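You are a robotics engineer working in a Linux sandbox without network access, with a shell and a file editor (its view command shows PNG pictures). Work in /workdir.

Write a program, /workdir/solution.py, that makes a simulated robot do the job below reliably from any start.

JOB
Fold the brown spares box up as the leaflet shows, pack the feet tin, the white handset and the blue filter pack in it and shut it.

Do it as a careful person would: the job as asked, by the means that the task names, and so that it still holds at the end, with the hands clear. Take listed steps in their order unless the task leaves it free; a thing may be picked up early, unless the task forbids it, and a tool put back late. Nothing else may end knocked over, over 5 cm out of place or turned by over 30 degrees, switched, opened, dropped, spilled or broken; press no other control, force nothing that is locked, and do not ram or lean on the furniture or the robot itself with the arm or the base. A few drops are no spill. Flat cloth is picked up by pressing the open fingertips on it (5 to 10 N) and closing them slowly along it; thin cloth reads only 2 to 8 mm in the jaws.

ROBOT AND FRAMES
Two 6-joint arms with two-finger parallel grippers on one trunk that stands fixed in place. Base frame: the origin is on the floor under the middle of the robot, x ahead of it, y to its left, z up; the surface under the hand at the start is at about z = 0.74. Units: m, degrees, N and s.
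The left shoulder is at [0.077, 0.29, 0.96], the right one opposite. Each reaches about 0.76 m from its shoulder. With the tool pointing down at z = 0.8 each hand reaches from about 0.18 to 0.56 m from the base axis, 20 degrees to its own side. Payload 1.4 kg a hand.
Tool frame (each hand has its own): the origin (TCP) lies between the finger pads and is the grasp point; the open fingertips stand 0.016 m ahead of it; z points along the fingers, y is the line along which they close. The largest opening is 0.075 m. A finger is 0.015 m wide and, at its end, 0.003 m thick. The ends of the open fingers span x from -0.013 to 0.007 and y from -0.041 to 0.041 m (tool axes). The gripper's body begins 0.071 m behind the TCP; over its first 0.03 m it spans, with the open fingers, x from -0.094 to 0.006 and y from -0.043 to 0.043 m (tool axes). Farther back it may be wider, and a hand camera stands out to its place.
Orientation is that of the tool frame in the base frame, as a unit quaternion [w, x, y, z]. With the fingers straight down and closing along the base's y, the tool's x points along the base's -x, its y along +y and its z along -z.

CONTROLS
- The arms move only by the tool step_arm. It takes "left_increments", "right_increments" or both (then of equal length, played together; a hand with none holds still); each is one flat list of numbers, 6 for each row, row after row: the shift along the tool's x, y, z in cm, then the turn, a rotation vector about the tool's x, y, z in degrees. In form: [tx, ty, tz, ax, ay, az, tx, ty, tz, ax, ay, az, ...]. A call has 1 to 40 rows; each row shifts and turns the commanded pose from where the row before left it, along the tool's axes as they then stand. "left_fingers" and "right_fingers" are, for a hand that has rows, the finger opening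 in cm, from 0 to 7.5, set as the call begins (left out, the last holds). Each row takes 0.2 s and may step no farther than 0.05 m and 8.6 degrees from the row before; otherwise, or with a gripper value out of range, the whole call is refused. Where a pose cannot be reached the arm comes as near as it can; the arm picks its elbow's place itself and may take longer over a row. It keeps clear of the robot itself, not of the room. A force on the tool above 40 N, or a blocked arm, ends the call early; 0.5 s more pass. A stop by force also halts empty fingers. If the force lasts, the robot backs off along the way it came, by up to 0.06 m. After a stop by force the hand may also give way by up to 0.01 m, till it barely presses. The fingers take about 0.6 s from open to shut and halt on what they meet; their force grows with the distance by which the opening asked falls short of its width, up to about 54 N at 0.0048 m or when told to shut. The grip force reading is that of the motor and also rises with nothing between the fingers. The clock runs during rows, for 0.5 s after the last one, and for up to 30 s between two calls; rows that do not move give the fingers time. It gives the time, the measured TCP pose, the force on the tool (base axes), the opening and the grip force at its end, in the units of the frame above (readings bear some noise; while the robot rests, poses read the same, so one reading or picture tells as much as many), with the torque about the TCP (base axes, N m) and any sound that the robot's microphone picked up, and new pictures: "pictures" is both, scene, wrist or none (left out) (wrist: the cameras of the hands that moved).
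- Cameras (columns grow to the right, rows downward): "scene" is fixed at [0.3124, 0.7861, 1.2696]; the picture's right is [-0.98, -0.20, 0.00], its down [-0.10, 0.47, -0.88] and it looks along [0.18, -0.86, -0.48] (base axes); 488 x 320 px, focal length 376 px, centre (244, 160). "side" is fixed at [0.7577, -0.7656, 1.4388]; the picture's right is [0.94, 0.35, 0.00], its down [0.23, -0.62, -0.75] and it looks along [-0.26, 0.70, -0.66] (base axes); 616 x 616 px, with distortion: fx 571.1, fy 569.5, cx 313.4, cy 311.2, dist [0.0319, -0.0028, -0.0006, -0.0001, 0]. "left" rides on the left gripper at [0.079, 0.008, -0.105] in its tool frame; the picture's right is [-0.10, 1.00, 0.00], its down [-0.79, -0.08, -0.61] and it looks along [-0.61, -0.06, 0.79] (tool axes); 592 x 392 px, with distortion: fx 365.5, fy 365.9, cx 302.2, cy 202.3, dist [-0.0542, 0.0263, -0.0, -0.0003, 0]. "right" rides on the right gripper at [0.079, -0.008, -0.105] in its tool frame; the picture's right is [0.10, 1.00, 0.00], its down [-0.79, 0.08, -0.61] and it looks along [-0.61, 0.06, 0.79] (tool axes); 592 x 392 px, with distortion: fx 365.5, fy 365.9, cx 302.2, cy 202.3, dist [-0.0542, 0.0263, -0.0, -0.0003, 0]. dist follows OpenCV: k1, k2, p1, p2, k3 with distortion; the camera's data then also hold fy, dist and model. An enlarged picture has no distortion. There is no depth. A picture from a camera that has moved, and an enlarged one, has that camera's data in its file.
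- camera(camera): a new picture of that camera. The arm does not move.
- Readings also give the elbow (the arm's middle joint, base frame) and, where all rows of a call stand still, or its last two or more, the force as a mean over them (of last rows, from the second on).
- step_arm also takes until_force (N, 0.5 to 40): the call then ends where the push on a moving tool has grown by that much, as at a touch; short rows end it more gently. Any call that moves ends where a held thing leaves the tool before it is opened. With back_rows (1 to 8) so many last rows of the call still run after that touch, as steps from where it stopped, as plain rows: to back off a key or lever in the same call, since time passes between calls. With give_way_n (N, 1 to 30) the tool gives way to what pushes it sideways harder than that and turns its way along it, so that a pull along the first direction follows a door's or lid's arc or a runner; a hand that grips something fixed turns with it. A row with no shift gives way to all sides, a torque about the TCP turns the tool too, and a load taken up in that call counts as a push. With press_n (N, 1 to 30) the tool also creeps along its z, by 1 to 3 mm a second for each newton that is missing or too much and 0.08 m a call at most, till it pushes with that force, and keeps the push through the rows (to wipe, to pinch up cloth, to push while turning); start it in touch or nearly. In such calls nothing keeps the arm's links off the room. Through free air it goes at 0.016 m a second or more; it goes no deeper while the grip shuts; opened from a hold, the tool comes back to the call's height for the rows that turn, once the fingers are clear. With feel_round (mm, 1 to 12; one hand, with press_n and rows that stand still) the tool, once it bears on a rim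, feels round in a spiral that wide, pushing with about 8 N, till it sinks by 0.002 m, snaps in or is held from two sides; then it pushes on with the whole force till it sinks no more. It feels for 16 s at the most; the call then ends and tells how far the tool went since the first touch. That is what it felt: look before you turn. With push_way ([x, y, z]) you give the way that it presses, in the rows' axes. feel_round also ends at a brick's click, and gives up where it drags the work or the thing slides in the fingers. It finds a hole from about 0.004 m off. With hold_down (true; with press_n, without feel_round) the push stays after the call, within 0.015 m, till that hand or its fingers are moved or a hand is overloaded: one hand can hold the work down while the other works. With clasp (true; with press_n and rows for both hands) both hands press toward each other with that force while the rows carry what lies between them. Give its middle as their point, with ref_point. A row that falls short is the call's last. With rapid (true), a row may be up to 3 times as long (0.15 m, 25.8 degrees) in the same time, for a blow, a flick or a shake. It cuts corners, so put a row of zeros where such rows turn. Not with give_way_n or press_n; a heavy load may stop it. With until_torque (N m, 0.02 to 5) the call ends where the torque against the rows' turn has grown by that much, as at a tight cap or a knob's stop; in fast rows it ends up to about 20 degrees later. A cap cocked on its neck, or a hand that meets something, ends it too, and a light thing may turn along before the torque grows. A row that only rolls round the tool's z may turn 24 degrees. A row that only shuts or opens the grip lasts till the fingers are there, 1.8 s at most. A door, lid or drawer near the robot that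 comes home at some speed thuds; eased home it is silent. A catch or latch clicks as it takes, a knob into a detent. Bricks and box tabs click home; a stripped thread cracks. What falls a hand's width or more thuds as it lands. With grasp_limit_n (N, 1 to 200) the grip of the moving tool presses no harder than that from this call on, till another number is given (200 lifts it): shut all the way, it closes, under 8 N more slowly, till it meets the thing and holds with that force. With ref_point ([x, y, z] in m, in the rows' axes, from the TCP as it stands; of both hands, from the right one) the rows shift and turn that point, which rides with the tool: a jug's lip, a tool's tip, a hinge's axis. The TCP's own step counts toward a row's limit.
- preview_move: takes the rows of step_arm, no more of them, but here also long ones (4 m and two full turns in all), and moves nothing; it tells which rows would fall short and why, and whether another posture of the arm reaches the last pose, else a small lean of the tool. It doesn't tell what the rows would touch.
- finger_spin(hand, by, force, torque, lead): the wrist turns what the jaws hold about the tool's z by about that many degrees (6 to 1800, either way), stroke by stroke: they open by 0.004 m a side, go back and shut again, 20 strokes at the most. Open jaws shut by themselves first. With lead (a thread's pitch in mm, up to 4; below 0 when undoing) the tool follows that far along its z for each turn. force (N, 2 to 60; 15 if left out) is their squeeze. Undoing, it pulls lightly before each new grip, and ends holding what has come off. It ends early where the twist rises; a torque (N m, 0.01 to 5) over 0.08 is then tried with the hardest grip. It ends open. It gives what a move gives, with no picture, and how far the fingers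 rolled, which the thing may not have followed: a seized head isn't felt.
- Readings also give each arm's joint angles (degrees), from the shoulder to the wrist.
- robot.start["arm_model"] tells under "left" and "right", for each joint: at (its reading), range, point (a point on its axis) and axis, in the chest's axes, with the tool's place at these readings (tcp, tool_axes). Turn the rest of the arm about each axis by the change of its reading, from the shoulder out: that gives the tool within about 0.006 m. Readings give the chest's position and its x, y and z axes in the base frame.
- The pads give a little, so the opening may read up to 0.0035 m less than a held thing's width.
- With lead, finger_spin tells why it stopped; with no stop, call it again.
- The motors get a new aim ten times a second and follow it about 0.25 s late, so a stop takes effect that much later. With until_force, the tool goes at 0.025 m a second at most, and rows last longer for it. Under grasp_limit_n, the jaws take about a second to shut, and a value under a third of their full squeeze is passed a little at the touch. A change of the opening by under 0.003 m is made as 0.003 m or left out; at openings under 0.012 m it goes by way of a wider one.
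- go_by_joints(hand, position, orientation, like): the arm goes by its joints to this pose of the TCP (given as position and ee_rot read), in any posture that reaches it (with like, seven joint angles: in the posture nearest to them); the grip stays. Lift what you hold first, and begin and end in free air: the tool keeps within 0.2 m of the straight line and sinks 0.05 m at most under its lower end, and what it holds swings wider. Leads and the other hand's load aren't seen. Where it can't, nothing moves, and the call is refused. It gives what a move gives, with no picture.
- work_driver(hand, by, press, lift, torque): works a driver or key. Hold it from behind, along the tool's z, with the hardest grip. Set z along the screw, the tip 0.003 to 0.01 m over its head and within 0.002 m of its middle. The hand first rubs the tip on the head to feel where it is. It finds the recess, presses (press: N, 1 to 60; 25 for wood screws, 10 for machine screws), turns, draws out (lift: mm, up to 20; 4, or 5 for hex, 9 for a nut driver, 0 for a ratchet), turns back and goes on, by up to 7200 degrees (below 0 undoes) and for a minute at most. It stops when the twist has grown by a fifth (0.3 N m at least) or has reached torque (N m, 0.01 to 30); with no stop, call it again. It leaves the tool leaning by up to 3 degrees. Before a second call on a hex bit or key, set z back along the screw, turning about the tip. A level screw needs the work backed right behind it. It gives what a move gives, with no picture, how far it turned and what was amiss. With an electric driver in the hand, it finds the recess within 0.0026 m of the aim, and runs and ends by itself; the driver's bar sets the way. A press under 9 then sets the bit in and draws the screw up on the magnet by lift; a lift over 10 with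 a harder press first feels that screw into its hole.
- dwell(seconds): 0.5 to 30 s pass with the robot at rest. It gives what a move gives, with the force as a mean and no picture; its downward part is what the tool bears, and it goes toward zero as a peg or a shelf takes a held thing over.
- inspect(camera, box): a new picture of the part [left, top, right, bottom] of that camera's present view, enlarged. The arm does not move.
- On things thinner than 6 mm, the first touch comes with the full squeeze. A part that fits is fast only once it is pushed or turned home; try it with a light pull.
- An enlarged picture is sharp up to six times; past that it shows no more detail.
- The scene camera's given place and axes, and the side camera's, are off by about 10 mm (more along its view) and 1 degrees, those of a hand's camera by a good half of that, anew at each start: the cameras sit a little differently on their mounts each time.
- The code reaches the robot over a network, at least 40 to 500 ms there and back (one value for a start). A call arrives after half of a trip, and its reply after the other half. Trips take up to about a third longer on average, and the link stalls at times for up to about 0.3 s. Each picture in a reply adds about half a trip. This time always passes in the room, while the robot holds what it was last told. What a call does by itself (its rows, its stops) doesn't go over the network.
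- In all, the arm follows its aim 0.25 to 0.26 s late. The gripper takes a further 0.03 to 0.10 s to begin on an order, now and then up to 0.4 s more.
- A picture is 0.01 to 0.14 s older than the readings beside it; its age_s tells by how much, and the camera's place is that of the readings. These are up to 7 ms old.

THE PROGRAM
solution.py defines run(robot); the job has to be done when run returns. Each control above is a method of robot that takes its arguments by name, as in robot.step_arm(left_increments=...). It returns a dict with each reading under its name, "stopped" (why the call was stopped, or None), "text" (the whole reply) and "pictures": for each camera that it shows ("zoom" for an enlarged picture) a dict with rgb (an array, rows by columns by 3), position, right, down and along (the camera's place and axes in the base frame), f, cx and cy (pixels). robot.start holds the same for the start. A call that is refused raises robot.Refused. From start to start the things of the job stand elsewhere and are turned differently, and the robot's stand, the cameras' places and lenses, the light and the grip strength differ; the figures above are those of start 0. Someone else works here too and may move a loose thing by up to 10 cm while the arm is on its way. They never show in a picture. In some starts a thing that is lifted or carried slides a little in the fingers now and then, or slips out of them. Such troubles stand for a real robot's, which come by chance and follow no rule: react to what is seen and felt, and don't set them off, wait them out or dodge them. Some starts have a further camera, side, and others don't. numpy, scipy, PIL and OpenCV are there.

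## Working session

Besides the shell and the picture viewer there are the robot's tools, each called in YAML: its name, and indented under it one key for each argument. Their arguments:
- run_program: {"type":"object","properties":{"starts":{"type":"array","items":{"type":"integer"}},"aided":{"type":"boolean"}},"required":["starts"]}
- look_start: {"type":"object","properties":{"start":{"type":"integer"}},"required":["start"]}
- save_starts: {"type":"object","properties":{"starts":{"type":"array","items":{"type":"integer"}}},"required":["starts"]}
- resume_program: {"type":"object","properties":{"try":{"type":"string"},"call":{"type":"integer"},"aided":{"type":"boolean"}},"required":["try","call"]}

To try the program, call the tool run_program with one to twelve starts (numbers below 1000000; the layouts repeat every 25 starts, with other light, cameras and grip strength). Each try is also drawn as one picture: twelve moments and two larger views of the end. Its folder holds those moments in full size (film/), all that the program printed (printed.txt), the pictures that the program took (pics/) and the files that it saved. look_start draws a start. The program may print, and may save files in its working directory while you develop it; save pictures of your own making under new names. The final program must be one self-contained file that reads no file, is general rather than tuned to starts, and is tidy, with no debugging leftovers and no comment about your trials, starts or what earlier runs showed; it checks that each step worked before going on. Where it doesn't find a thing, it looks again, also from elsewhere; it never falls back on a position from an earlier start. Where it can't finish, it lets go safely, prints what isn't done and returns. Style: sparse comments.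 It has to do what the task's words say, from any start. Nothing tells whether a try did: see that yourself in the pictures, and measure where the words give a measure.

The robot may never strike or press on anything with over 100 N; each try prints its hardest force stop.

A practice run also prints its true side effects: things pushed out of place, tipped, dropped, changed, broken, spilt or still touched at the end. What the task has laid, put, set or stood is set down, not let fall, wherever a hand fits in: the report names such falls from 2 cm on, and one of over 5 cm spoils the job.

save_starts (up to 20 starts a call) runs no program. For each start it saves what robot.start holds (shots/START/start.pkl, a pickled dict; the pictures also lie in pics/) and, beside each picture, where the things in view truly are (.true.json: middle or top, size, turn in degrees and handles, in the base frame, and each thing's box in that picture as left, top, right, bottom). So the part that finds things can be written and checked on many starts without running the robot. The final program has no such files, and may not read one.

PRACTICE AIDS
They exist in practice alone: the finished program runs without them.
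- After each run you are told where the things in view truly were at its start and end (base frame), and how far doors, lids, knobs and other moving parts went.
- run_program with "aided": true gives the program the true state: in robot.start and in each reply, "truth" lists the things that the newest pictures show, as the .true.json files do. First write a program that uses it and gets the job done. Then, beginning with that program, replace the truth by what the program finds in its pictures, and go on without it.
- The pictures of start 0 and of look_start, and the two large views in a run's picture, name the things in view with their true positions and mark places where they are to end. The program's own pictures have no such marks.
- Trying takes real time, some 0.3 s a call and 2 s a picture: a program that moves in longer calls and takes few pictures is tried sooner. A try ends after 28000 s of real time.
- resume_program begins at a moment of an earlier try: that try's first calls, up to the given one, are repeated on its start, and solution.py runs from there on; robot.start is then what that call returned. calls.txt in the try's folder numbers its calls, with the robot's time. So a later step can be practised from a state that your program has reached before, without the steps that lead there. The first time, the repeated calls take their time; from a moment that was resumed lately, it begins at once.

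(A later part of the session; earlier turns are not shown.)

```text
truly, at the end (base frame, m): brown spares box middle [0.408, 0.085, 0.741], turned -179.0 degrees; feet tin middle [0.437, 0.109, 0.755], turned -132.0 degrees; brown spares box inside top [0.408, 0.084, 0.743], turned -179.0 degrees; white handset middle [0.406, 0.041, 0.751], turned -89.0 degrees; blue filter pack middle [0.367, 0.112, 0.753], turned 2.0 degrees; brown spares box wall top middle [0.406, 0.169, 0.787], turned to 89.2 degrees (shut 90.0, open 0.0); brown spares box front wall middle [0.406, 0.172, 0.764], turned to 89.3 degrees (shut 90.0, open 0.0); brown spares box right front ear middle [0.348, 0.167, 0.764], turned to 89.6 degrees (shut 90.0, open 0.0); brown spares box lid flap middle [0.407, 0.161, 0.769], turned to 86.8 degrees (shut 90.0, open 0.0); brown spares box inner wall middle [0.406, 0.165, 0.764], turned to 89.9 degrees (shut 90.0, open 0.0); brown spares box left front ear middle [0.465, 0.17, 0.764], turned to 89.6 degrees (shut 90.0, open 0.0); brown spares box lid middle [0.409, 0.078, 0.787], turned to 92.6 degrees (shut 90.0, open 0.0); brown spares box right lid wing middle [0.326, 0.079, 0.769], turned to 87.5 degrees (shut 90.0, open 0.0); brown spares box right side middle [0.322, 0.083, 0.764], turned to 89.1 degrees (shut 90.0, open 0.0); brown spares box left lid wing middle [0.491, 0.083, 0.769], turned to 87.5 degrees (shut 90.0, open 0.0); brown spares box left side middle [0.495, 0.088, 0.764], turned to 89.1 degrees (shut 90.0, open 0.0)
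truly, parts that move: brown spares box inner wall turns from 90 (shut) to 0 (open) degrees: -0 at the start, -0.1 to 108 on the way, 89.9 at the end; brown spares box wall top turns from 90 (shut) to 0 (open) degrees: -0 at the start, -0.1 to 97.1 on the way, 89.2 at the end; brown spares box right front ear turns from 90 (shut) to 0 (open) degrees: 0.1 at the start, -32.4 to 172 on the way, 89.6 at the end; brown spares box front wall turns from 90 (shut) to 0 (open) degrees: -0 at the start, -0.1 to 90.6 on the way, 89.3 at the end; brown spares box right side turns from 90 (shut) to 0 (open) degrees: 0.1 at the start, 0.1 to 150.2 on the way, 89.1 at the end; brown spares box left front ear turns from 90 (shut) to 0 (open) degrees: -0 at the start, -30.7 to 172 on the way, 89.6 at the end; brown spares box right back ear turns from 90 (shut) to 0 (open) degrees: -0 at the start, -32.8 to 172 on the way, 89.3 at the end; brown spares box back wall turns from 90 (shut) to 0 (open) degrees: 0 at the start, -0.5 to 90.6 on the way, 87.1 at the end
Done: finding the box.
pulling cloth off the box: stopped in row 3 (left hand): the force on the tool passed its limit at 40 N (the readings are from after the stop); the commanded pose is now the measured one
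Done: freeing it.
Done: folding the sides up.
Done: turning the ears in.
Done: locking the front wall.
Done: folding the lid's wings and flap.
Done: packing.
Done: shutting the lid.
The box is folded, packed and shut.

start 128: the program ran to its end; ended at 566 s after 252 calls; force stops 1, the hardest at 40 N; side effects: none; picture: runs/068_start128/film.png
truly, at the start (base frame, m): brown spares box middle [0.32, 0.081, 0.741], turned -176.0 degrees; feet tin middle [0.461, 0.286, 0.752], turned 37.0 degrees; brown spares box inside top [0.321, 0.079, 0.743], turned -176.0 degrees; white handset middle [0.391, 0.383, 0.748], turned 98.0 degrees; blue filter pack middle [0.6, -0.431, 0.75], turned 82.0 degrees; brown spares box lid middle [0.336, -0.132, 0.741], turned to -0.0 degrees (shut 90.0, open 0.0); brown spares box back wall middle [0.328, -0.028, 0.741], turned to -0.0 degrees (shut 90.0, open 0.0); brown spares box right lid wing middle [0.237, -0.142, 0.741], turned to 0.0 degrees (shut 90.0, open 0.0); brown spares box right back ear middle [0.22, -0.035, 0.741], turned to 0.0 degrees (shut 90.0, open 0.0); brown spares box left lid wing middle [0.435, -0.128, 0.741], turned to 0.0 degrees (shut 90.0, open 0.0); brown spares box left back ear middle [0.437, -0.02, 0.741], turned to 0.0 degrees (shut 90.0, open 0.0); brown spares box lid flap middle [0.343, -0.231, 0.741], turned to 0.0 degrees (shut 90.0, open 0.0); brown spares box inner wall middle [0.309, 0.241, 0.741], turned to 0.0 degrees (shut 90.0, open 0.0); brown spares box wall top middle [0.311, 0.216, 0.741], turned to 0.0 degrees (shut 90.0, open 0.0); brown spares box front wall middle [0.313, 0.19, 0.741], turned to -0.0 degrees (shut 90.0, open 0.0); brown spares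 box left front ear middle [0.421, 0.2, 0.741], turned to -0.0 degrees (shut 90.0, open 0.0)
truly, at the end (base frame, m): brown spares box middle [0.368, 0.071, 0.742], turned -179.0 degrees; feet tin middle [0.461, 0.286, 0.752], turned 37.0 degrees; brown spares box inside top [0.368, 0.069, 0.743], turned -179.0 degrees; white handset middle [0.391, 0.383, 0.748], turned 98.0 degrees; blue filter pack middle [0.6, -0.431, 0.75], turned 82.0 degrees; brown spares box lid flap middle [0.373, -0.242, 0.742], turned to 0.0 degrees (shut 90.0, open 0.0); brown spares box inner wall middle [0.365, 0.231, 0.742], turned to -0.0 degrees (shut 90.0, open 0.0); brown spares box wall top middle [0.366, 0.206, 0.742], turned to -0.0 degrees (shut 90.0, open 0.0); brown spares box front wall middle [0.366, 0.18, 0.742], turned to 0.5 degrees (shut 90.0, open 0.0); brown spares box right front ear middle [0.257, 0.181, 0.742], turned to 0.0 degrees (shut 90.0, open 0.0); brown spares box lid middle [0.371, -0.142, 0.741], turned to 0.0 degrees (shut 90.0, open 0.0); brown spares box right lid wing middle [0.272, -0.147, 0.742], turned to 0.0 degrees (shut 90.0, open 0.0); folded orange t-shirt middle [0.333, -0.458, 0.771], turned -89.0 degrees; brown spares box left front ear middle [0.474, 0.184, 0.746], turned to 0.1 degrees (shut 90.0, open 0.0); folded orange t-shirt middle [0.331, -0.455, 0.75], turned -91.0 degrees; brown spares box left lid wing middle [0.471, -0.144, 0.742], turned to 0.8 degrees (shut 90.0, open 0.0)
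truly, parts that move: brown spares box lid turns from 90 (shut) to 0 (open) degrees: -0 at the start, -0.1 to -0 on the way, 0 at the end; brown spares box back wall turns from 90 (shut) to 0 (open) degrees: -0 at the start, -0 to 2.5 on the way, -0 at the end; brown spares box right lid wing turns from 90 (shut) to 0 (open) degrees: 0 at the start, 0 to 0 on the way, 0 at the end; brown spares box right back ear turns from 90 (shut) to 0 (open) degrees: 0 at the start, 0 to 0 on the way, 0 at the end; brown spares box left lid wing turns from 90 (shut) to 0 (open) degrees: 0 at the start, 0 to 0.9 on the way, 0.8 at the end; brown spares box left back ear turns from 90 (shut) to 0 (open) degrees: 0 at the start, 0 to 0.1 on the way, 0.1 at the end; brown spares box lid flap turns from 90 (shut) to 0 (open) degrees: 0 at the start, 0 to 0 on the way, 0 at the end; brown spares box inner wall turns from 90 (shut) to 0 (open) degrees: 0 at the start, 0 to 0 on the way, -0 at the end
Done: finding the box.
Done: freeing it.
raising a side: a pose is out of the left hand's reach
raising a side: a pose is out of the left hand's reach
raising a side: a pose is out of the left hand's reach
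raising a side: stopped in row 5 (left hand): the force on the tool passed its limit at 40 N (the readings are from after the stop); the commanded pose is now the measured one
raising a side: a pose is out of the left hand's reach
Gave up: raising a side. Not done: folding the sides up, turning the ears in, locking the front wall, folding the lid's wings and flap, packing, shutting the lid.

start 129: the program ran to its end; ended at 1576 s after 753 calls; force stops 0; side effects: none; picture: runs/068_start129/film.png
truly, at the start (base frame, m): brown spares box middle [0.376, 0.128, 0.741], turned -176.0 degrees; feet tin middle [0.429, 0.456, 0.752], turned 81.0 degrees; brown spares box inside top [0.376, 0.126, 0.743], turned -176.0 degrees; white handset middle [0.567, 0.338, 0.748], turned -6.0 degrees; blue filter pack middle [0.561, -0.25, 0.75], turned -161.0 degrees; brown spares box right back ear middle [0.275, 0.012, 0.741], turned to 0.0 degrees (shut 90.0, open 0.0); brown spares box right lid wing middle [0.292, -0.094, 0.741], turned to 0.0 degrees (shut 90.0, open 0.0); brown spares box back wall middle [0.383, 0.019, 0.741], turned to -0.0 degrees (shut 90.0, open 0.0); brown spares box inner wall middle [0.365, 0.288, 0.741], turned to 0.0 degrees (shut 90.0, open 0.0); brown spares box wall top middle [0.367, 0.263, 0.741], turned to 0.0 degrees (shut 90.0, open 0.0); brown spares box lid middle [0.39, -0.085, 0.741], turned to -0.0 degrees (shut 90.0, open 0.0); brown spares box front wall middle [0.369, 0.237, 0.741], turned to -0.0 degrees (shut 90.0, open 0.0); brown spares box right front ear middle [0.26, 0.232, 0.741], turned to -0.0 degrees (shut 90.0, open 0.0); brown spares box right side middle [0.267, 0.121, 0.741],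 turned to 0.0 degrees (shut 90.0, open 0.0); brown spares box left front ear middle [0.477, 0.247, 0.741], turned to -0.0 degrees (shut 90.0, open 0.0); brown spares box lid flap middle [0.397, -0.184, 0.741], turned to 0.0 degrees (shut 90.0, open 0.0)
truly, at the end (base frame, m): brown spares box middle [0.399, 0.1, 0.741], turned 179.0 degrees; feet tin middle [0.43, 0.126, 0.755], turned -178.0 degrees; brown spares box inside top [0.399, 0.098, 0.743], turned 179.0 degrees; white handset middle [0.394, 0.055, 0.751], turned -92.0 degrees; brown spares box wall top middle [0.4, 0.183, 0.787], turned to 86.9 degrees (shut 90.0, open 0.0); brown spares box right front ear middle [0.342, 0.185, 0.764], turned to 89.6 degrees (shut 90.0, open 0.0); brown spares box front wall middle [0.401, 0.187, 0.764], turned to 89.3 degrees (shut 90.0, open 0.0); brown spares box lid flap middle [0.4, 0.175, 0.769], turned to 86.9 degrees (shut 90.0, open 0.0); brown spares box inner wall middle [0.4, 0.18, 0.765], turned to 92.2 degrees (shut 90.0, open 0.0); brown spares box left front ear middle [0.459, 0.182, 0.764], turned to 89.6 degrees (shut 90.0, open 0.0); folded orange t-shirt middle [0.383, -0.408, 0.771], turned -89.0 degrees; folded orange t-shirt middle [0.381, -0.405, 0.75], turned -91.0 degrees; brown spares box lid middle [0.399, 0.093, 0.787], turned to 92.5 degrees (shut 90.0, open 0.0); brown spares box right lid wing middle [0.316, 0.098, 0.77], turned to 87.5 degrees (shut 90.0, open 0.0); brown spares box right side middle [0.312, 0.102, 0.764], turned to 89.1 degrees (shut 90.0, open 0.0); brown spares box left lid wing middle [0.481, 0.094, 0.77], turned to 87.5 degrees (shut 90.0, open 0.0)
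truly, parts that move: brown spares box right back ear turns from 90 (shut) to 0 (open) degrees: 0 at the start, -31.4 to 172 on the way, 89.3 at the end; brown spares box right lid wing turns from 90 (shut) to 0 (open) degrees: 0 at the start, 0 to 159.6 on the way, 87.5 at the end; brown spares box back wall turns from 90 (shut) to 0 (open) degrees: -0 at the start, -0.1 to 90.6 on the way, 87.1 at the end; brown spares box inner wall turns from 90 (shut) to 0 (open) degrees: 0 at the start, -0.1 to 107.9 on the way, 92.2 at the end; brown spares box wall top turns from 90 (shut) to 0 (open) degrees: 0 at the start, 0 to 97.7 on the way, 86.9 at the end; brown spares box lid turns from 90 (shut) to 0 (open) degrees: -0 at the start, -0.5 to 92.5 on the way, 92.5 at the end; brown spares box front wall turns from 90 (shut) to 0 (open) degrees: -0 at the start, -0.1 to 90.6 on the way, 89.3 at the end; brown spares box right front ear turns from 90 (shut) to 0 (open) degrees: -0 at the start, -31.1 to 172 on the way, 89.6 at the end
Done: finding the box.
Done: freeing it.
Done: folding the sides up.
Done: turning the ears in.
Done: locking the front wall.
Done: folding the lid's wings and flap.
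Done: packing.
Done: shutting the lid.
The box is folded, packed and shut.

start 130: the program ran to its end; ended at 1550 s after 779 calls; force stops 1, the hardest at 40 N; side effects: none; picture: runs/068_start130/film.png
truly, at the start (base frame, m): brown spares box middle [0.375, -0.078, 0.741], turned -9.0 degrees; feet tin middle [0.53, 0.306, 0.752], turned -3.0 degrees; brown spares box inside top [0.376, -0.076, 0.743], turned -9.0 degrees; white handset middle [0.319, 0.347, 0.748], turned -96.0 degrees; blue filter pack middle [0.645, -0.396, 0.75], turned 90.0 degrees; brown spares box left lid wing middle [0.313, 0.152, 0.741], turned to 0.0 degrees (shut 90.0, open 0.0); brown spares box lid middle [0.41, 0.133, 0.741], turned to -0.0 degrees (shut 90.0, open 0.0); brown spares box left side middle [0.268, -0.06, 0.741], turned to 0.0 degrees (shut 90.0, open 0.0); brown spares box left front ear middle [0.249, -0.17, 0.741], turned to -0.0 degrees (shut 90.0, open 0.0); brown spares box front wall middle [0.357, -0.185, 0.741], turned to -0.0 degrees (shut 90.0, open 0.0); brown spares box lid flap middle [0.427, 0.231, 0.741], turned to 0.0 degrees (shut 90.0, open 0.0); brown spares box wall top middle [0.353, -0.211, 0.741], turned to 0.0 degrees (shut 90.0, open 0.0); brown spares box inner wall middle [0.349, -0.236, 0.741], turned to 0.0 degrees (shut 90.0, open 0.0); brown spares box back wall middle [0.393, 0.03, 0.741], turned to -0.0 degrees (shut 90.0, open 0.0); brown spares box left back ear middle [0.286, 0.047, 0.741], turned to 0.0 degrees (shut 90.0, open 0.0); brown spares box right lid wing middle [0.509, 0.119, 0.741], turned to 0.0 degrees (shut 90.0, open 0.0)
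truly, at the end (base frame, m): brown spares box middle [0.386, -0.09, 0.741], turned -1.0 degrees; feet tin middle [0.412, -0.12, 0.755], turned -4.0 degrees; brown spares box inside top [0.386, -0.089, 0.743], turned -1.0 degrees; white handset middle [0.381, -0.05, 0.751], turned -91.0 degrees; blue filter pack middle [0.346, -0.118, 0.753], turned 179.0 degrees; brown spares box wall top middle [0.386, -0.174, 0.787], turned to 88.5 degrees (shut 90.0, open 0.0); brown spares box left front ear middle [0.327, -0.173, 0.764], turned to 89.6 degrees (shut 90.0, open 0.0); brown spares box front wall middle [0.386, -0.177, 0.764], turned to 89.3 degrees (shut 90.0, open 0.0); brown spares box lid flap middle [0.386, -0.166, 0.769], turned to 86.9 degrees (shut 90.0, open 0.0); brown spares box inner wall middle [0.386, -0.17, 0.765], turned to 90.6 degrees (shut 90.0, open 0.0); folded orange t-shirt middle [0.383, -0.458, 0.771], turned -89.0 degrees; folded orange t-shirt middle [0.381, -0.455, 0.75], turned -91.0 degrees; brown spares box right front ear middle [0.444, -0.174, 0.764], turned to 89.6 degrees (shut 90.0, open 0.0); brown spares box lid middle [0.386, -0.083, 0.787], turned to 92.5 degrees (shut 90.0, open 0.0); brown spares box left lid wing middle [0.304, -0.086, 0.77], turned to 89.6 degrees (shut 90.0, open 0.0); brown spares box left side middle [0.3, -0.09, 0.764], turned to 89.1 degrees (shut 90.0, open 0.0)
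truly, parts that move: brown spares box left lid wing turns from 90 (shut) to 0 (open) degrees: 0 at the start, 0 to 164.9 on the way, 89.6 at the end; brown spares box lid turns from 90 (shut) to 0 (open) degrees: -0 at the start, -0.3 to 92.5 on the way, 92.5 at the end; brown spares box left side turns from 90 (shut) to 0 (open) degrees: 0 at the start, 0 to 149.8 on the way, 89.1 at the end; brown spares box left front ear turns from 90 (shut) to 0 (open) degrees: -0 at the start, -30.2 to 172 on the way, 89.6 at the end; brown spares box front wall turns from 90 (shut) to 0 (open) degrees: -0 at the start, -0.1 to 90.6 on the way, 89.3 at the end; brown spares box lid flap turns from 90 (shut) to 0 (open) degrees: 0 at the start, 0 to 113 on the way, 86.9 at the end; brown spares box wall top turns from 90 (shut) to 0 (open) degrees: 0 at the start, 0 to 97.4 on the way, 88.5 at the end; brown spares box inner wall turns from 90 (shut) to 0 (open) degrees: 0 at the start, -0.1 to 108.9 on the way, 90.6 at the end
Done: finding the box.
Done: freeing it.
Done: folding the sides up.
Done: turning the ears in.
Done: locking the front wall.
Done: folding the lid's wings and flap.
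Done: packing.
Done: shutting the lid.
The box is folded, packed and shut.

start 131: the program ran to its end; ended at 1656 s after 835 calls; force stops 0; side effects: none; picture: runs/068_start131/film.png
truly, at the start (base frame, m): brown spares box middle [0.431, 0.081, 0.741], turned -167.0 degrees; feet tin middle [0.407, 0.351, 0.752], turned 27.0 degrees; brown spares box inside top [0.432, 0.079, 0.743], turned -167.0 degrees; white handset middle [0.618, 0.263, 0.748], turned -150.0 degrees; blue filter pack middle [0.748, -0.3, 0.75], turned 41.0 degrees; brown spares box right back ear middle [0.349, -0.049, 0.741], turned to 0.0 degrees (shut 90.0, open 0.0); brown spares box right side middle [0.325, 0.057, 0.741], turned to 0.0 degrees (shut 90.0, open 0.0); brown spares box right lid wing middle [0.381, -0.151, 0.741], turned to 0.0 degrees (shut 90.0, open 0.0); brown spares box right front ear middle [0.301, 0.167, 0.741], turned to -0.0 degrees (shut 90.0, open 0.0); brown spares box inner wall middle [0.397, 0.238, 0.741], turned to 0.0 degrees (shut 90.0, open 0.0); brown spares box wall top middle [0.402, 0.213, 0.741], turned to 0.0 degrees (shut 90.0, open 0.0); brown spares box back wall middle [0.455, -0.026, 0.741], turned to -0.0 degrees (shut 90.0, open 0.0); brown spares box front wall middle [0.408, 0.188, 0.741], turned to -0.0 degrees (shut 90.0, open 0.0); brown spares box lid middle [0.478, -0.127, 0.741], turned to -0.0 degrees (shut 90.0, open 0.0); brown spares box left front ear middle [0.514, 0.214, 0.741], turned to -0.0 degrees (shut 90.0, open 0.0); brown spares box lid flap middle [0.499, -0.224, 0.741], turned to 0.0 degrees (shut 90.0, open 0.0)
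truly, at the end (base frame, m): brown spares box middle [0.422, 0.118, 0.741], turned 179.0 degrees; feet tin middle [0.45, 0.142, 0.755], turned -131.0 degrees; brown spares box inside top [0.422, 0.117, 0.743], turned 179.0 degrees; white handset middle [0.417, 0.076, 0.751], turned -91.0 degrees; blue filter pack middle [0.384, 0.144, 0.753], turned 179.0 degrees; brown spares box wall top middle [0.424, 0.202, 0.787], turned to 89.2 degrees (shut 90.0, open 0.0); brown spares box right front ear middle [0.366, 0.203, 0.764], turned to 89.6 degrees (shut 90.0, open 0.0); brown spares box front wall middle [0.424, 0.205, 0.764], turned to 89.3 degrees (shut 90.0, open 0.0); brown spares box lid flap middle [0.424, 0.193, 0.769], turned to 86.8 degrees (shut 90.0, open 0.0); brown spares box inner wall middle [0.424, 0.198, 0.764], turned to 89.9 degrees (shut 90.0, open 0.0); brown spares box left front ear middle [0.483, 0.2, 0.764], turned to 89.6 degrees (shut 90.0, open 0.0); brown spares box lid middle [0.422, 0.111, 0.787], turned to 92.6 degrees (shut 90.0, open 0.0); brown spares box right lid wing middle [0.339, 0.116, 0.769], turned to 87.5 degrees (shut 90.0, open 0.0); brown spares box right side middle [0.336, 0.12, 0.764], turned to 89.1 degrees (shut 90.0, open 0.0); folded orange t-shirt middle [0.433, -0.458, 0.771], turned -89.0 degrees; brown spares box left lid wing middle [0.505, 0.112, 0.769], turned to 87.5 degrees (shut 90.0, open 0.0)
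truly, parts that move: brown spares box right back ear turns from 90 (shut) to 0 (open) degrees: 0 at the start, -31 to 172 on the way, 89.3 at the end; brown spares box right side turns from 90 (shut) to 0 (open) degrees: 0 at the start, 0 to 149.9 on the way, 89.1 at the end; brown spares box right lid wing turns from 90 (shut) to 0 (open) degrees: 0 at the start, 0 to 161.8 on the way, 87.5 at the end; brown spares box right front ear turns from 90 (shut) to 0 (open) degrees: -0 at the start, -30.7 to 172 on the way, 89.6 at the end; brown spares box inner wall turns from 90 (shut) to 0 (open) degrees: 0 at the start, -0.2 to 108.6 on the way, 89.9 at the end; brown spares box wall top turns from 90 (shut) to 0 (open) degrees: 0 at the start, 0 to 97.9 on the way, 89.2 at the end; brown spares box back wall turns from 90 (shut) to 0 (open) degrees: -0 at the start, -0.1 to 90.6 on the way, 87.1 at the end; brown spares box front wall turns from 90 (shut) to 0 (open) degrees: -0 at the start, -0.1 to 90.3 on the way, 89.3 at the end
Done: finding the box.
Done: freeing it.
Done: folding the sides up.
Done: turning the ears in.
Done: locking the front wall.
Done: folding the lid's wings and flap.
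Done: packing.
Done: shutting the lid.
The box is folded, packed and shut.

start 132: the program ran to its end; ended at 1721 s after 816 calls; force stops 1, the hardest at 40 N; side effects: none; picture: runs/068_start132/film.png
truly, at the start (base frame, m): brown spares box middle [0.382, 0.06, 0.741], turned 174.0 degrees; feet tin middle [0.56, 0.257, 0.752], turned 84.0 degrees; brown spares box inside top [0.382, 0.058, 0.743], turned 174.0 degrees; white handset middle [0.553, 0.37, 0.748], turned 144.0 degrees; blue filter pack middle [0.742, -0.308, 0.75], turned 169.0 degrees; brown spares box right back ear middle [0.263, -0.038, 0.741], turned to 0.0 degrees (shut 90.0, open 0.0); brown spares box right lid wing middle [0.262, -0.146, 0.741], turned to 0.0 degrees (shut 90.0, open 0.0); brown spares box back wall middle [0.371, -0.049, 0.741], turned to -0.0 degrees (shut 90.0, open 0.0); brown spares box right side middle [0.273, 0.07, 0.741], turned to 0.0 degrees (shut 90.0, open 0.0); brown spares box lid middle [0.361, -0.152, 0.741], turned to -0.0 degrees (shut 90.0, open 0.0); brown spares box left back ear middle [0.479, -0.059, 0.741], turned to 0.0 degrees (shut 90.0, open 0.0); brown spares box lid flap middle [0.351, -0.251, 0.741], turned to 0.0 degrees (shut 90.0, open 0.0); brown spares box left lid wing middle [0.459, -0.165, 0.741], turned to 0.0 degrees (shut 90.0, open 0.0); brown spares box right front ear middle [0.284, 0.182, 0.741], turned to -0.0 degrees (shut 90.0, open 0.0); brown spares box left side middle [0.49, 0.049, 0.741], turned to 0.0 degrees (shut 90.0, open 0.0); brown spares box front wall middle [0.392, 0.169, 0.741], turned to -0.0 degrees (shut 90.0, open 0.0)
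truly, at the end (base frame, m): brown spares box middle [0.378, 0.119, 0.741], turned 177.0 degrees; feet tin middle [0.409, 0.143, 0.755], turned -127.0 degrees; brown spares box inside top [0.378, 0.118, 0.743], turned 177.0 degrees; white handset middle [0.373, 0.076, 0.751], turned 87.0 degrees; blue filter pack middle [0.333, 0.151, 0.753], turned 179.0 degrees; brown spares box wall top middle [0.382, 0.203, 0.787], turned to 88.8 degrees (shut 90.0, open 0.0); brown spares box front wall middle [0.382, 0.206, 0.764], turned to 89.3 degrees (shut 90.0, open 0.0); brown spares box lid flap middle [0.382, 0.194, 0.769], turned to 86.7 degrees (shut 90.0, open 0.0); brown spares box inner wall middle [0.382, 0.199, 0.765], turned to 90.3 degrees (shut 90.0, open 0.0); brown spares box left front ear middle [0.44, 0.2, 0.764], turned to 89.6 degrees (shut 90.0, open 0.0); folded orange t-shirt middle [0.383, -0.408, 0.771], turned -89.0 degrees; folded orange t-shirt middle [0.381, -0.405, 0.75], turned -91.0 degrees; brown spares box lid middle [0.378, 0.112, 0.787], turned to 92.7 degrees (shut 90.0, open 0.0); brown spares box right lid wing middle [0.295, 0.119, 0.769], turned to 87.5 degrees (shut 90.0, open 0.0); brown spares box right side middle [0.291, 0.123, 0.764], turned to 89.1 degrees (shut 90.0, open 0.0); brown spares box left lid wing middle [0.46, 0.111, 0.769], turned to 89.4 degrees (shut 90.0, open 0.0)
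truly, parts that move: brown spares box right back ear turns from 90 (shut) to 0 (open) degrees: 0 at the start, -40.3 to 172 on the way, 89.3 at the end; brown spares box right lid wing turns from 90 (shut) to 0 (open) degrees: 0 at the start, 0 to 160.1 on the way, 87.5 at the end; brown spares box back wall turns from 90 (shut) to 0 (open) degrees: -0 at the start, -0.2 to 90.6 on the way, 87.1 at the end; brown spares box right side turns from 90 (shut) to 0 (open) degrees: 0 at the start, 0 to 152.3 on the way, 89.1 at the end; brown spares box lid turns from 90 (shut) to 0 (open) degrees: -0 at the start, -0.4 to 92.7 on the way, 92.7 at the end; brown spares box left back ear turns from 90 (shut) to 0 (open) degrees: 0 at the start, -30.4 to 172 on the way, 89.3 at the end; brown spares box lid flap turns from 90 (shut) to 0 (open) degrees: 0 at the start, 0 to 113.4 on the way, 86.7 at the end; brown spares box left lid wing turns from 90 (shut) to 0 (open) degrees: 0 at the start, 0 to 163.3 on the way, 89.4 at the end
Done: finding the box.
Done: freeing it.
Done: folding the sides up.
Done: turning the ears in.
Done: locking the front wall.
Done: folding the lid's wings and flap.
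Done: packing.
Done: shutting the lid.
The box is folded, packed and shut.

start 133: the program ran to its end; ended at 1606 s after 837 calls; force stops 0; side effects: none; picture: runs/068_start133/film.png
truly, at the start (base frame, m): brown spares box middle [0.526, 0.09, 0.741], turned -174.0 degrees; feet tin middle [0.414, 0.321, 0.752], turned 152.0 degrees; brown spares box inside top [0.526, 0.088, 0.743], turned -174.0 degrees; white handset middle [0.571, 0.379, 0.748], turned -115.0 degrees; blue filter pack middle [0.682, -0.334, 0.75], turned -129.0 degrees; brown spares box right front ear middle [0.405, 0.189, 0.741], turned to -0.0 degrees (shut 90.0, open 0.0); brown spares box right side middle [0.417, 0.078, 0.741], turned to 0.0 degrees (shut 90.0, open 0.0); brown spares box right back ear middle [0.429, -0.03, 0.741], turned to 0.0 degrees (shut 90.0, open 0.0); brown spares box wall top middle [0.511, 0.224, 0.741], turned to 0.0 degrees (shut 90.0, open 0.0); brown spares box front wall middle [0.513, 0.198, 0.741], turned to -0.0 degrees (shut 90.0, open 0.0); brown spares box inner wall middle [0.508, 0.249, 0.741], turned to 0.0 degrees (shut 90.0, open 0.0); brown spares box right lid wing middle [0.451, -0.136, 0.741], turned to 0.0 degrees (shut 90.0, open 0.0); brown spares box back wall middle [0.538, -0.019, 0.741], turned to -0.0 degrees (shut 90.0, open 0.0); brown spares box left front ear middle [0.622, 0.213, 0.741], turned to -0.0 degrees (shut 90.0, open 0.0); brown spares box lid middle [0.549, -0.122, 0.741], turned to -0.0 degrees (shut 90.0, open 0.0); brown spares box left side middle [0.634, 0.102, 0.741], turned to -0.0 degrees (shut 90.0, open 0.0)
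truly, at the end (base frame, m): brown spares box middle [0.415, 0.089, 0.741], turned 175.0 degrees; feet tin middle [0.442, 0.11, 0.755], turned -50.0 degrees; brown spares box inside top [0.415, 0.088, 0.743], turned 175.0 degrees; white handset middle [0.404, 0.041, 0.751], turned -97.0 degrees; blue filter pack middle [0.375, 0.123, 0.753], turned -5.0 degrees; brown spares box wall top middle [0.423, 0.173, 0.787], turned to 86.6 degrees (shut 90.0, open 0.0); brown spares box right front ear middle [0.365, 0.178, 0.764], turned to 89.6 degrees (shut 90.0, open 0.0); brown spares box front wall middle [0.424, 0.176, 0.764], turned to 89.3 degrees (shut 90.0, open 0.0); brown spares box lid flap middle [0.423, 0.164, 0.769], turned to 86.9 degrees (shut 90.0, open 0.0); brown spares box inner wall middle [0.423, 0.169, 0.765], turned to 92.5 degrees (shut 90.0, open 0.0); brown spares box left front ear middle [0.481, 0.167, 0.764], turned to 89.6 degrees (shut 90.0, open 0.0); folded orange t-shirt middle [0.483, -0.408, 0.771], turned -89.0 degrees; folded orange t-shirt middle [0.481, -0.405, 0.75], turned -91.0 degrees; brown spares box lid middle [0.415, 0.082, 0.787], turned to 92.6 degrees (shut 90.0, open 0.0); brown spares box right lid wing middle [0.333, 0.093, 0.77], turned to 88.4 degrees (shut 90.0, open 0.0); brown spares box right side middle [0.329, 0.098, 0.764], turned to 89.1 degrees (shut 90.0, open 0.0)
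truly, parts that move: brown spares box right front ear turns from 90 (shut) to 0 (open) degrees: -0 at the start, -29.1 to 172 on the way, 89.6 at the end; brown spares box right side turns from 90 (shut) to 0 (open) degrees: 0 at the start, 0 to 149.5 on the way, 89.1 at the end; brown spares box right back ear turns from 90 (shut) to 0 (open) degrees: 0 at the start, -29.4 to 172 on the way, 89.4 at the end; brown spares box wall top turns from 90 (shut) to 0 (open) degrees: 0 at the start, 0 to 98.2 on the way, 86.6 at the end; brown spares box front wall turns from 90 (shut) to 0 (open) degrees: -0 at the start, -0.1 to 90.7 on the way, 89.3 at the end; brown spares box inner wall turns from 90 (shut) to 0 (open) degrees: 0 at the start, 0 to 107.8 on the way, 92.5 at the end; brown spares box right lid wing turns from 90 (shut) to 0 (open) degrees: 0 at the start, 0 to 160.3 on the way, 88.4 at the end; brown spares box back wall turns from 90 (shut) to 0 (open) degrees: -0 at the start, -0.1 to 90.6 on the way, 87.1 at the end
Done: finding the box.
Done: freeing it.
Done: folding the sides up.
Done: turning the ears in.
Done: locking the front wall.
Done: folding the lid's wings and flap.
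Done: packing.
Done: shutting the lid.
The box is folded, packed and shut.

start 134: the program ran to its end; ended at 1809 s after 885 calls; force stops 0; side effects: none; picture: runs/068_start134/film.png
truly, at the start (base frame, m): brown spares box middle [0.468, 0.132, 0.741], turned -169.0 degrees; feet tin middle [0.587, 0.355, 0.752], turned 19.0 degrees; brown spares box inside top [0.468, 0.13, 0.743], turned -169.0 degrees; white handset middle [0.657, 0.123, 0.748], turned -179.0 degrees; blue filter pack middle [0.747, -0.378, 0.75], turned 108.0 degrees; brown spares box right front ear middle [0.34, 0.221, 0.741], turned to -0.0 degrees (shut 90.0, open 0.0); brown spares box front wall middle [0.447, 0.239, 0.741], turned to -0.0 degrees (shut 90.0, open 0.0); brown spares box wall top middle [0.442, 0.265, 0.741], turned to 0.0 degrees (shut 90.0, open 0.0); brown spares box inner wall middle [0.438, 0.29, 0.741], turned to 0.0 degrees (shut 90.0, open 0.0); brown spares box right side middle [0.361, 0.111, 0.741], turned to 0.0 degrees (shut 90.0, open 0.0); brown spares box left front ear middle [0.554, 0.262, 0.741], turned to -0.0 degrees (shut 90.0, open 0.0); brown spares box right back ear middle [0.381, 0.005, 0.741], turned to 0.0 degrees (shut 90.0, open 0.0); brown spares box left side middle [0.575, 0.152, 0.741], turned to 0.0 degrees (shut 90.0, open 0.0); brown spares box right lid wing middle [0.411, -0.099, 0.741], turned to 0.0 degrees (shut 90.0, open 0.0); brown spares box back wall middle [0.488, 0.025, 0.741], turned to -0.0 degrees (shut 90.0, open 0.0); brown spares box left back ear middle [0.595, 0.046, 0.741], turned to 0.0 degrees (shut 90.0, open 0.0)
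truly, at the end (base frame, m): brown spares box middle [0.41, 0.117, 0.742], turned -179.0 degrees; feet tin middle [0.44, 0.142, 0.755], turned 145.0 degrees; brown spares box inside top [0.41, 0.115, 0.743], turned -179.0 degrees; white handset middle [0.525, 0.209, 0.748], turned -180.0 degrees; blue filter pack middle [0.747, -0.378, 0.75], turned 108.0 degrees; brown spares box wall top middle [0.408, 0.201, 0.787], turned to 89.5 degrees (shut 90.0, open 0.0); brown spares box left front ear middle [0.467, 0.202, 0.764], turned to 89.6 degrees (shut 90.0, open 0.0); brown spares box front wall middle [0.408, 0.204, 0.764], turned to 89.3 degrees (shut 90.0, open 0.0); brown spares box inner wall middle [0.409, 0.197, 0.764], turned to 89.6 degrees (shut 90.0, open 0.0); brown spares box left side middle [0.497, 0.119, 0.764], turned to 89.1 degrees (shut 90.0, open 0.0); brown spares box right front ear middle [0.35, 0.199, 0.764], turned to 89.6 degrees (shut 90.0, open 0.0); brown spares box left back ear middle [0.474, 0.038, 0.764], turned to 96.0 degrees (shut 90.0, open 0.0); brown spares box right side middle [0.323, 0.115, 0.764], turned to 89.1 degrees (shut 90.0, open 0.0); folded orange t-shirt middle [0.483, -0.408, 0.771], turned -89.0 degrees; folded orange t-shirt middle [0.481, -0.405, 0.75], turned -91.0 degrees; brown spares box right back ear middle [0.351, 0.032, 0.764], turned to 89.4 degrees (shut 90.0, open 0.0)
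truly, parts that move: brown spares box right front ear turns from 90 (shut) to 0 (open) degrees: -0 at the start, -45.5 to 172 on the way, 89.6 at the end; brown spares box front wall turns from 90 (shut) to 0 (open) degrees: -0 at the start, -0.1 to 90.6 on the way, 89.3 at the end; brown spares box wall top turns from 90 (shut) to 0 (open) degrees: 0 at the start, 0 to 98 on the way, 89.5 at the end; brown spares box inner wall turns from 90 (shut) to 0 (open) degrees: 0 at the start, 0 to 109 on the way, 89.6 at the end; brown spares box right side turns from 90 (shut) to 0 (open) degrees: 0 at the start, 0 to 154 on the way, 89.1 at the end; brown spares box left front ear turns from 90 (shut) to 0 (open) degrees: -0 at the start, -17.1 to 172 on the way, 89.6 at the end; brown spares box right back ear turns from 90 (shut) to 0 (open) degrees: 0 at the start, -45.9 to 172 on the way, 89.4 at the end; brown spares box left side turns from 90 (shut) to 0 (open) degrees: 0 at the start, 0 to 144.6 on the way, 89.1 at the end
Done: finding the box.
Done: freeing it.
Done: folding the sides up.
Done: turning the ears in.
Done: locking the front wall.
Done: folding the lid's wings and flap.
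packing the white handset: the fingers do not pass the white handset
packing the white handset: the fingers do not pass the white handset
packing the white handset: the fingers do not pass the white handset
packing the white handset: the fingers do not pass the white handset
packing the white handset: the fingers do not pass the white handset
packing the white handset: the fingers do not pass the white handset
packing the white handset: the fingers do not pass the white handset
packing the white handset: the fingers do not pass the white handset
packing the white handset: the fingers do not pass the white handset
packing the white handset: the fingers do not pass the white handset
packing the white handset: the fingers do not pass the white handset
Gave up: packing the white handset. Not done: packing, shutting the lid.

start 135: the program ran to its end; ended at 2398 s after 1174 calls; force stops 0; side effects: none; picture: runs/068_start135/film.png
truly, at the start (base frame, m): brown spares box middle [0.336, -0.061, 0.742], turned 8.0 degrees; feet tin middle [0.223, 0.36, 0.752], turned -129.0 degrees; brown spares box inside top [0.336, -0.06, 0.744], turned 8.0 degrees; white handset middle [0.418, 0.329, 0.748], turned 151.0 degrees; blue filter pack middle [0.644, -0.32, 0.75], turned 79.0 degrees; brown spares box lid middle [0.307, 0.15, 0.742], turned to -0.0 degrees (shut 90.0, open 0.0); brown spares box right lid wing middle [0.405, 0.167, 0.743], turned to -0.0 degrees (shut 90.0, open 0.0); brown spares box lid flap middle [0.293, 0.248, 0.742], turned to -0.0 degrees (shut 90.0, open 0.0); brown spares box front wall middle [0.351, -0.17, 0.742], turned to -0.0 degrees (shut 90.0, open 0.0); brown spares box left side middle [0.228, -0.076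, 0.742], turned to 0.0 degrees (shut 90.0, open 0.0); brown spares box wall top middle [0.355, -0.195, 0.742], turned to -0.0 degrees (shut 90.0, open 0.0); brown spares box right side middle [0.444, -0.046, 0.743], turned to 0.0 degrees (shut 90.0, open 0.0); brown spares box back wall middle [0.321, 0.047, 0.742], turned to -0.0 degrees (shut 90.0, open 0.0); brown spares box left front ear middle [0.244, -0.187, 0.742], turned to -0.0 degrees (shut 90.0, open 0.0); brown spares box inner wall middle [0.358, -0.22, 0.742], turned to -0.0 degrees (shut 90.0, open 0.0); brown spares box left lid wing middle [0.208, 0.139, 0.742], turned to 0.0 degrees (shut 90.0, open 0.0)
truly, at the end (base frame, m): brown spares box middle [0.39, -0.074, 0.741], turned 4.0 degrees; feet tin middle [0.418, -0.097, 0.755], turned 44.0 degrees; brown spares box inside top [0.39, -0.072, 0.743], turned 4.0 degrees; white handset middle [0.388, -0.033, 0.751], turned 94.0 degrees; blue filter pack middle [0.352, -0.103, 0.753], turned -174.0 degrees; brown spares box wall top middle [0.397, -0.158, 0.787], turned to 88.9 degrees (shut 90.0, open 0.0); folded orange t-shirt middle [0.282, -0.413, 0.771], turned -89.0 degrees; brown spares box left front ear middle [0.339, -0.162, 0.764], turned to 89.6 degrees (shut 90.0, open 0.0); brown spares box front wall middle [0.397, -0.161, 0.764], turned to 89.3 degrees (shut 90.0, open 0.0); brown spares box lid flap middle [0.396, -0.149, 0.769], turned to 86.8 degrees (shut 90.0, open 0.0); brown spares box inner wall middle [0.396, -0.154, 0.764], turned to 90.2 degrees (shut 90.0, open 0.0); folded orange t-shirt middle [0.281, -0.41, 0.75], turned -92.0 degrees; brown spares box right front ear middle [0.455, -0.153, 0.764], turned to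 89.6 degrees (shut 90.0, open 0.0); brown spares box lid middle [0.39, -0.067, 0.787], turned to 92.7 degrees (shut 90.0, open 0.0); brown spares box left lid wing middle [0.308, -0.076, 0.769], turned to 87.5 degrees (shut 90.0, open 0.0); brown spares box left side middle [0.304, -0.081, 0.764], turned to 89.1 degrees (shut 90.0, open 0.0)
truly, parts that move: brown spares box lid turns from 90 (shut) to 0 (open) degrees: -0 at the start, -0.4 to 92.7 on the way, 92.7 at the end; brown spares box right lid wing turns from 90 (shut) to 0 (open) degrees: -0 at the start, -0 to 163.2 on the way, 87.5 at the end; brown spares box lid flap turns from 90 (shut) to 0 (open) degrees: -0 at the start, -0 to 112.6 on the way, 86.8 at the end; brown spares box front wall turns from 90 (shut) to 0 (open) degrees: -0 at the start, -1.5 to 90.5 on the way, 89.3 at the end; brown spares box left side turns from 90 (shut) to 0 (open) degrees: 0 at the start, 0 to 157.8 on the way, 89.1 at the end; brown spares box wall top turns from 90 (shut) to 0 (open) degrees: -0 at the start, -0.2 to 98 on the way, 88.9 at the end; brown spares box right side turns from 90 (shut) to 0 (open) degrees: 0 at the start, 0 to 148.4 on the way, 89.1 at the end; brown spares box back wall turns from 90 (shut) to 0 (open) degrees: -0 at the start, -1.5 to 90.6 on the way, 87.1 at the end
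Done: finding the box.
Done: freeing it.
Done: folding the sides up.
Done: turning the ears in.
Done: locking the front wall.
Done: folding the lid's wings and flap.
packing the feet tin: the place for the feet tin is out of reach
Done: packing.
Done: shutting the lid.
The box is folded, packed and shut.

start 136: the program ran to its end; ended at 1819 s after 847 calls; force stops 2, the hardest at 43 N; side effects: none; picture: runs/068_start136/film.png
truly, at the start (base frame, m): brown spares box middle [0.482, 0.05, 0.741], turned 160.0 degrees; feet tin middle [0.63, 0.345, 0.752], turned -61.0 degrees; brown spares box inside top [0.481, 0.048, 0.743], turned 160.0 degrees; white handset middle [0.409, 0.289, 0.748], turned -88.0 degrees; blue filter pack middle [0.684, -0.303, 0.75], turned -180.0 degrees; brown spares box right lid wing middle [0.316, -0.121, 0.741], turned to 0.0 degrees (shut 90.0, open 0.0); brown spares box right back ear middle [0.343, -0.016, 0.741], turned to 0.0 degrees (shut 90.0, open 0.0); brown spares box right front ear middle [0.416, 0.191, 0.741], turned to -0.0 degrees (shut 90.0, open 0.0); brown spares box lid middle [0.41, -0.151, 0.741], turned to -0.0 degrees (shut 90.0, open 0.0); brown spares box back wall middle [0.445, -0.053, 0.741], turned to -0.0 degrees (shut 90.0, open 0.0); brown spares box right side middle [0.379, 0.086, 0.741], turned to 0.0 degrees (shut 90.0, open 0.0); brown spares box lid flap middle [0.377, -0.245, 0.741], turned to 0.0 degrees (shut 90.0, open 0.0); brown spares box front wall middle [0.518, 0.153, 0.741], turned to -0.0 degrees (shut 90.0, open 0.0); brown spares box wall top middle [0.527, 0.177, 0.741], turned to 0.0 degrees (shut 90.0, open 0.0); brown spares box left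 lid wing middle [0.503, -0.188, 0.741], turned to 0.0 degrees (shut 90.0, open 0.0); brown spares box inner wall middle [0.536, 0.201, 0.741], turned to 0.0 degrees (shut 90.0, open 0.0)
truly, at the end (base frame, m): brown spares box middle [0.407, 0.09, 0.741], turned -180.0 degrees; feet tin middle [0.436, 0.112, 0.755], turned 4.0 degrees; brown spares box inside top [0.407, 0.088, 0.743], turned -180.0 degrees; white handset middle [0.403, 0.042, 0.751], turned -90.0 degrees; blue filter pack middle [0.363, 0.116, 0.753], turned 1.0 degrees; brown spares box wall top middle [0.406, 0.173, 0.787], turned to 87.8 degrees (shut 90.0, open 0.0); brown spares box front wall middle [0.406, 0.177, 0.764], turned to 89.3 degrees (shut 90.0, open 0.0); brown spares box right front ear middle [0.348, 0.173, 0.764], turned to 89.6 degrees (shut 90.0, open 0.0); brown spares box lid flap middle [0.406, 0.165, 0.769], turned to 86.8 degrees (shut 90.0, open 0.0); brown spares box inner wall middle [0.406, 0.169, 0.765], turned to 91.3 degrees (shut 90.0, open 0.0); brown spares box left front ear middle [0.464, 0.174, 0.764], turned to 89.6 degrees (shut 90.0, open 0.0); brown spares box lid middle [0.407, 0.082, 0.787], turned to 92.6 degrees (shut 90.0, open 0.0); folded orange t-shirt middle [0.433, -0.458, 0.771], turned -89.0 degrees; brown spares box right lid wing middle [0.325, 0.085, 0.769], turned to 90.0 degrees (shut 90.0, open 0.0); brown spares box right side middle [0.32, 0.089, 0.764], turned to 89.1 degrees (shut 90.0, open 0.0); folded orange t-shirt middle [0.431, -0.455, 0.75], turned -91.0 degrees
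truly, parts that move: brown spares box right lid wing turns from 90 (shut) to 0 (open) degrees: 0 at the start, 0 to 164 on the way, 90 at the end; brown spares box right back ear turns from 90 (shut) to 0 (open) degrees: 0 at the start, -34.2 to 172 on the way, 89.3 at the end; brown spares box right front ear turns from 90 (shut) to 0 (open) degrees: -0 at the start, -33.8 to 172 on the way, 89.6 at the end; brown spares box lid turns from 90 (shut) to 0 (open) degrees: -0 at the start, -0.3 to 92.6 on the way, 92.6 at the end; brown spares box back wall turns from 90 (shut) to 0 (open) degrees: -0 at the start, -0.1 to 90.6 on the way, 87.1 at the end; brown spares box right side turns from 90 (shut) to 0 (open) degrees: 0 at the start, 0 to 150.7 on the way, 89.1 at the end; brown spares box lid flap turns from 90 (shut) to 0 (open) degrees: 0 at the start, 0 to 112.6 on the way, 86.8 at the end; brown spares box front wall turns from 90 (shut) to 0 (open) degrees: -0 at the start, -0.1 to 90.6 on the way, 89.3 at the end
Done: finding the box.
Done: freeing it.
Done: folding the sides up.
turning an ear in: stopped in row 6 (right hand): the force on the tool passed its limit at 40 N (the readings are from after the stop); the commanded pose is now the measured one
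Done: turning the ears in.
Done: locking the front wall.
folding a wing of the lid: stopped in row 2 (right hand): the force on the tool passed its limit at 43 N (the readings are from after the stop); the commanded pose is now the measured one
Done: folding the lid's wings and flap.
Done: packing.
Done: shutting the lid.
The box is folded, packed and shut.
```

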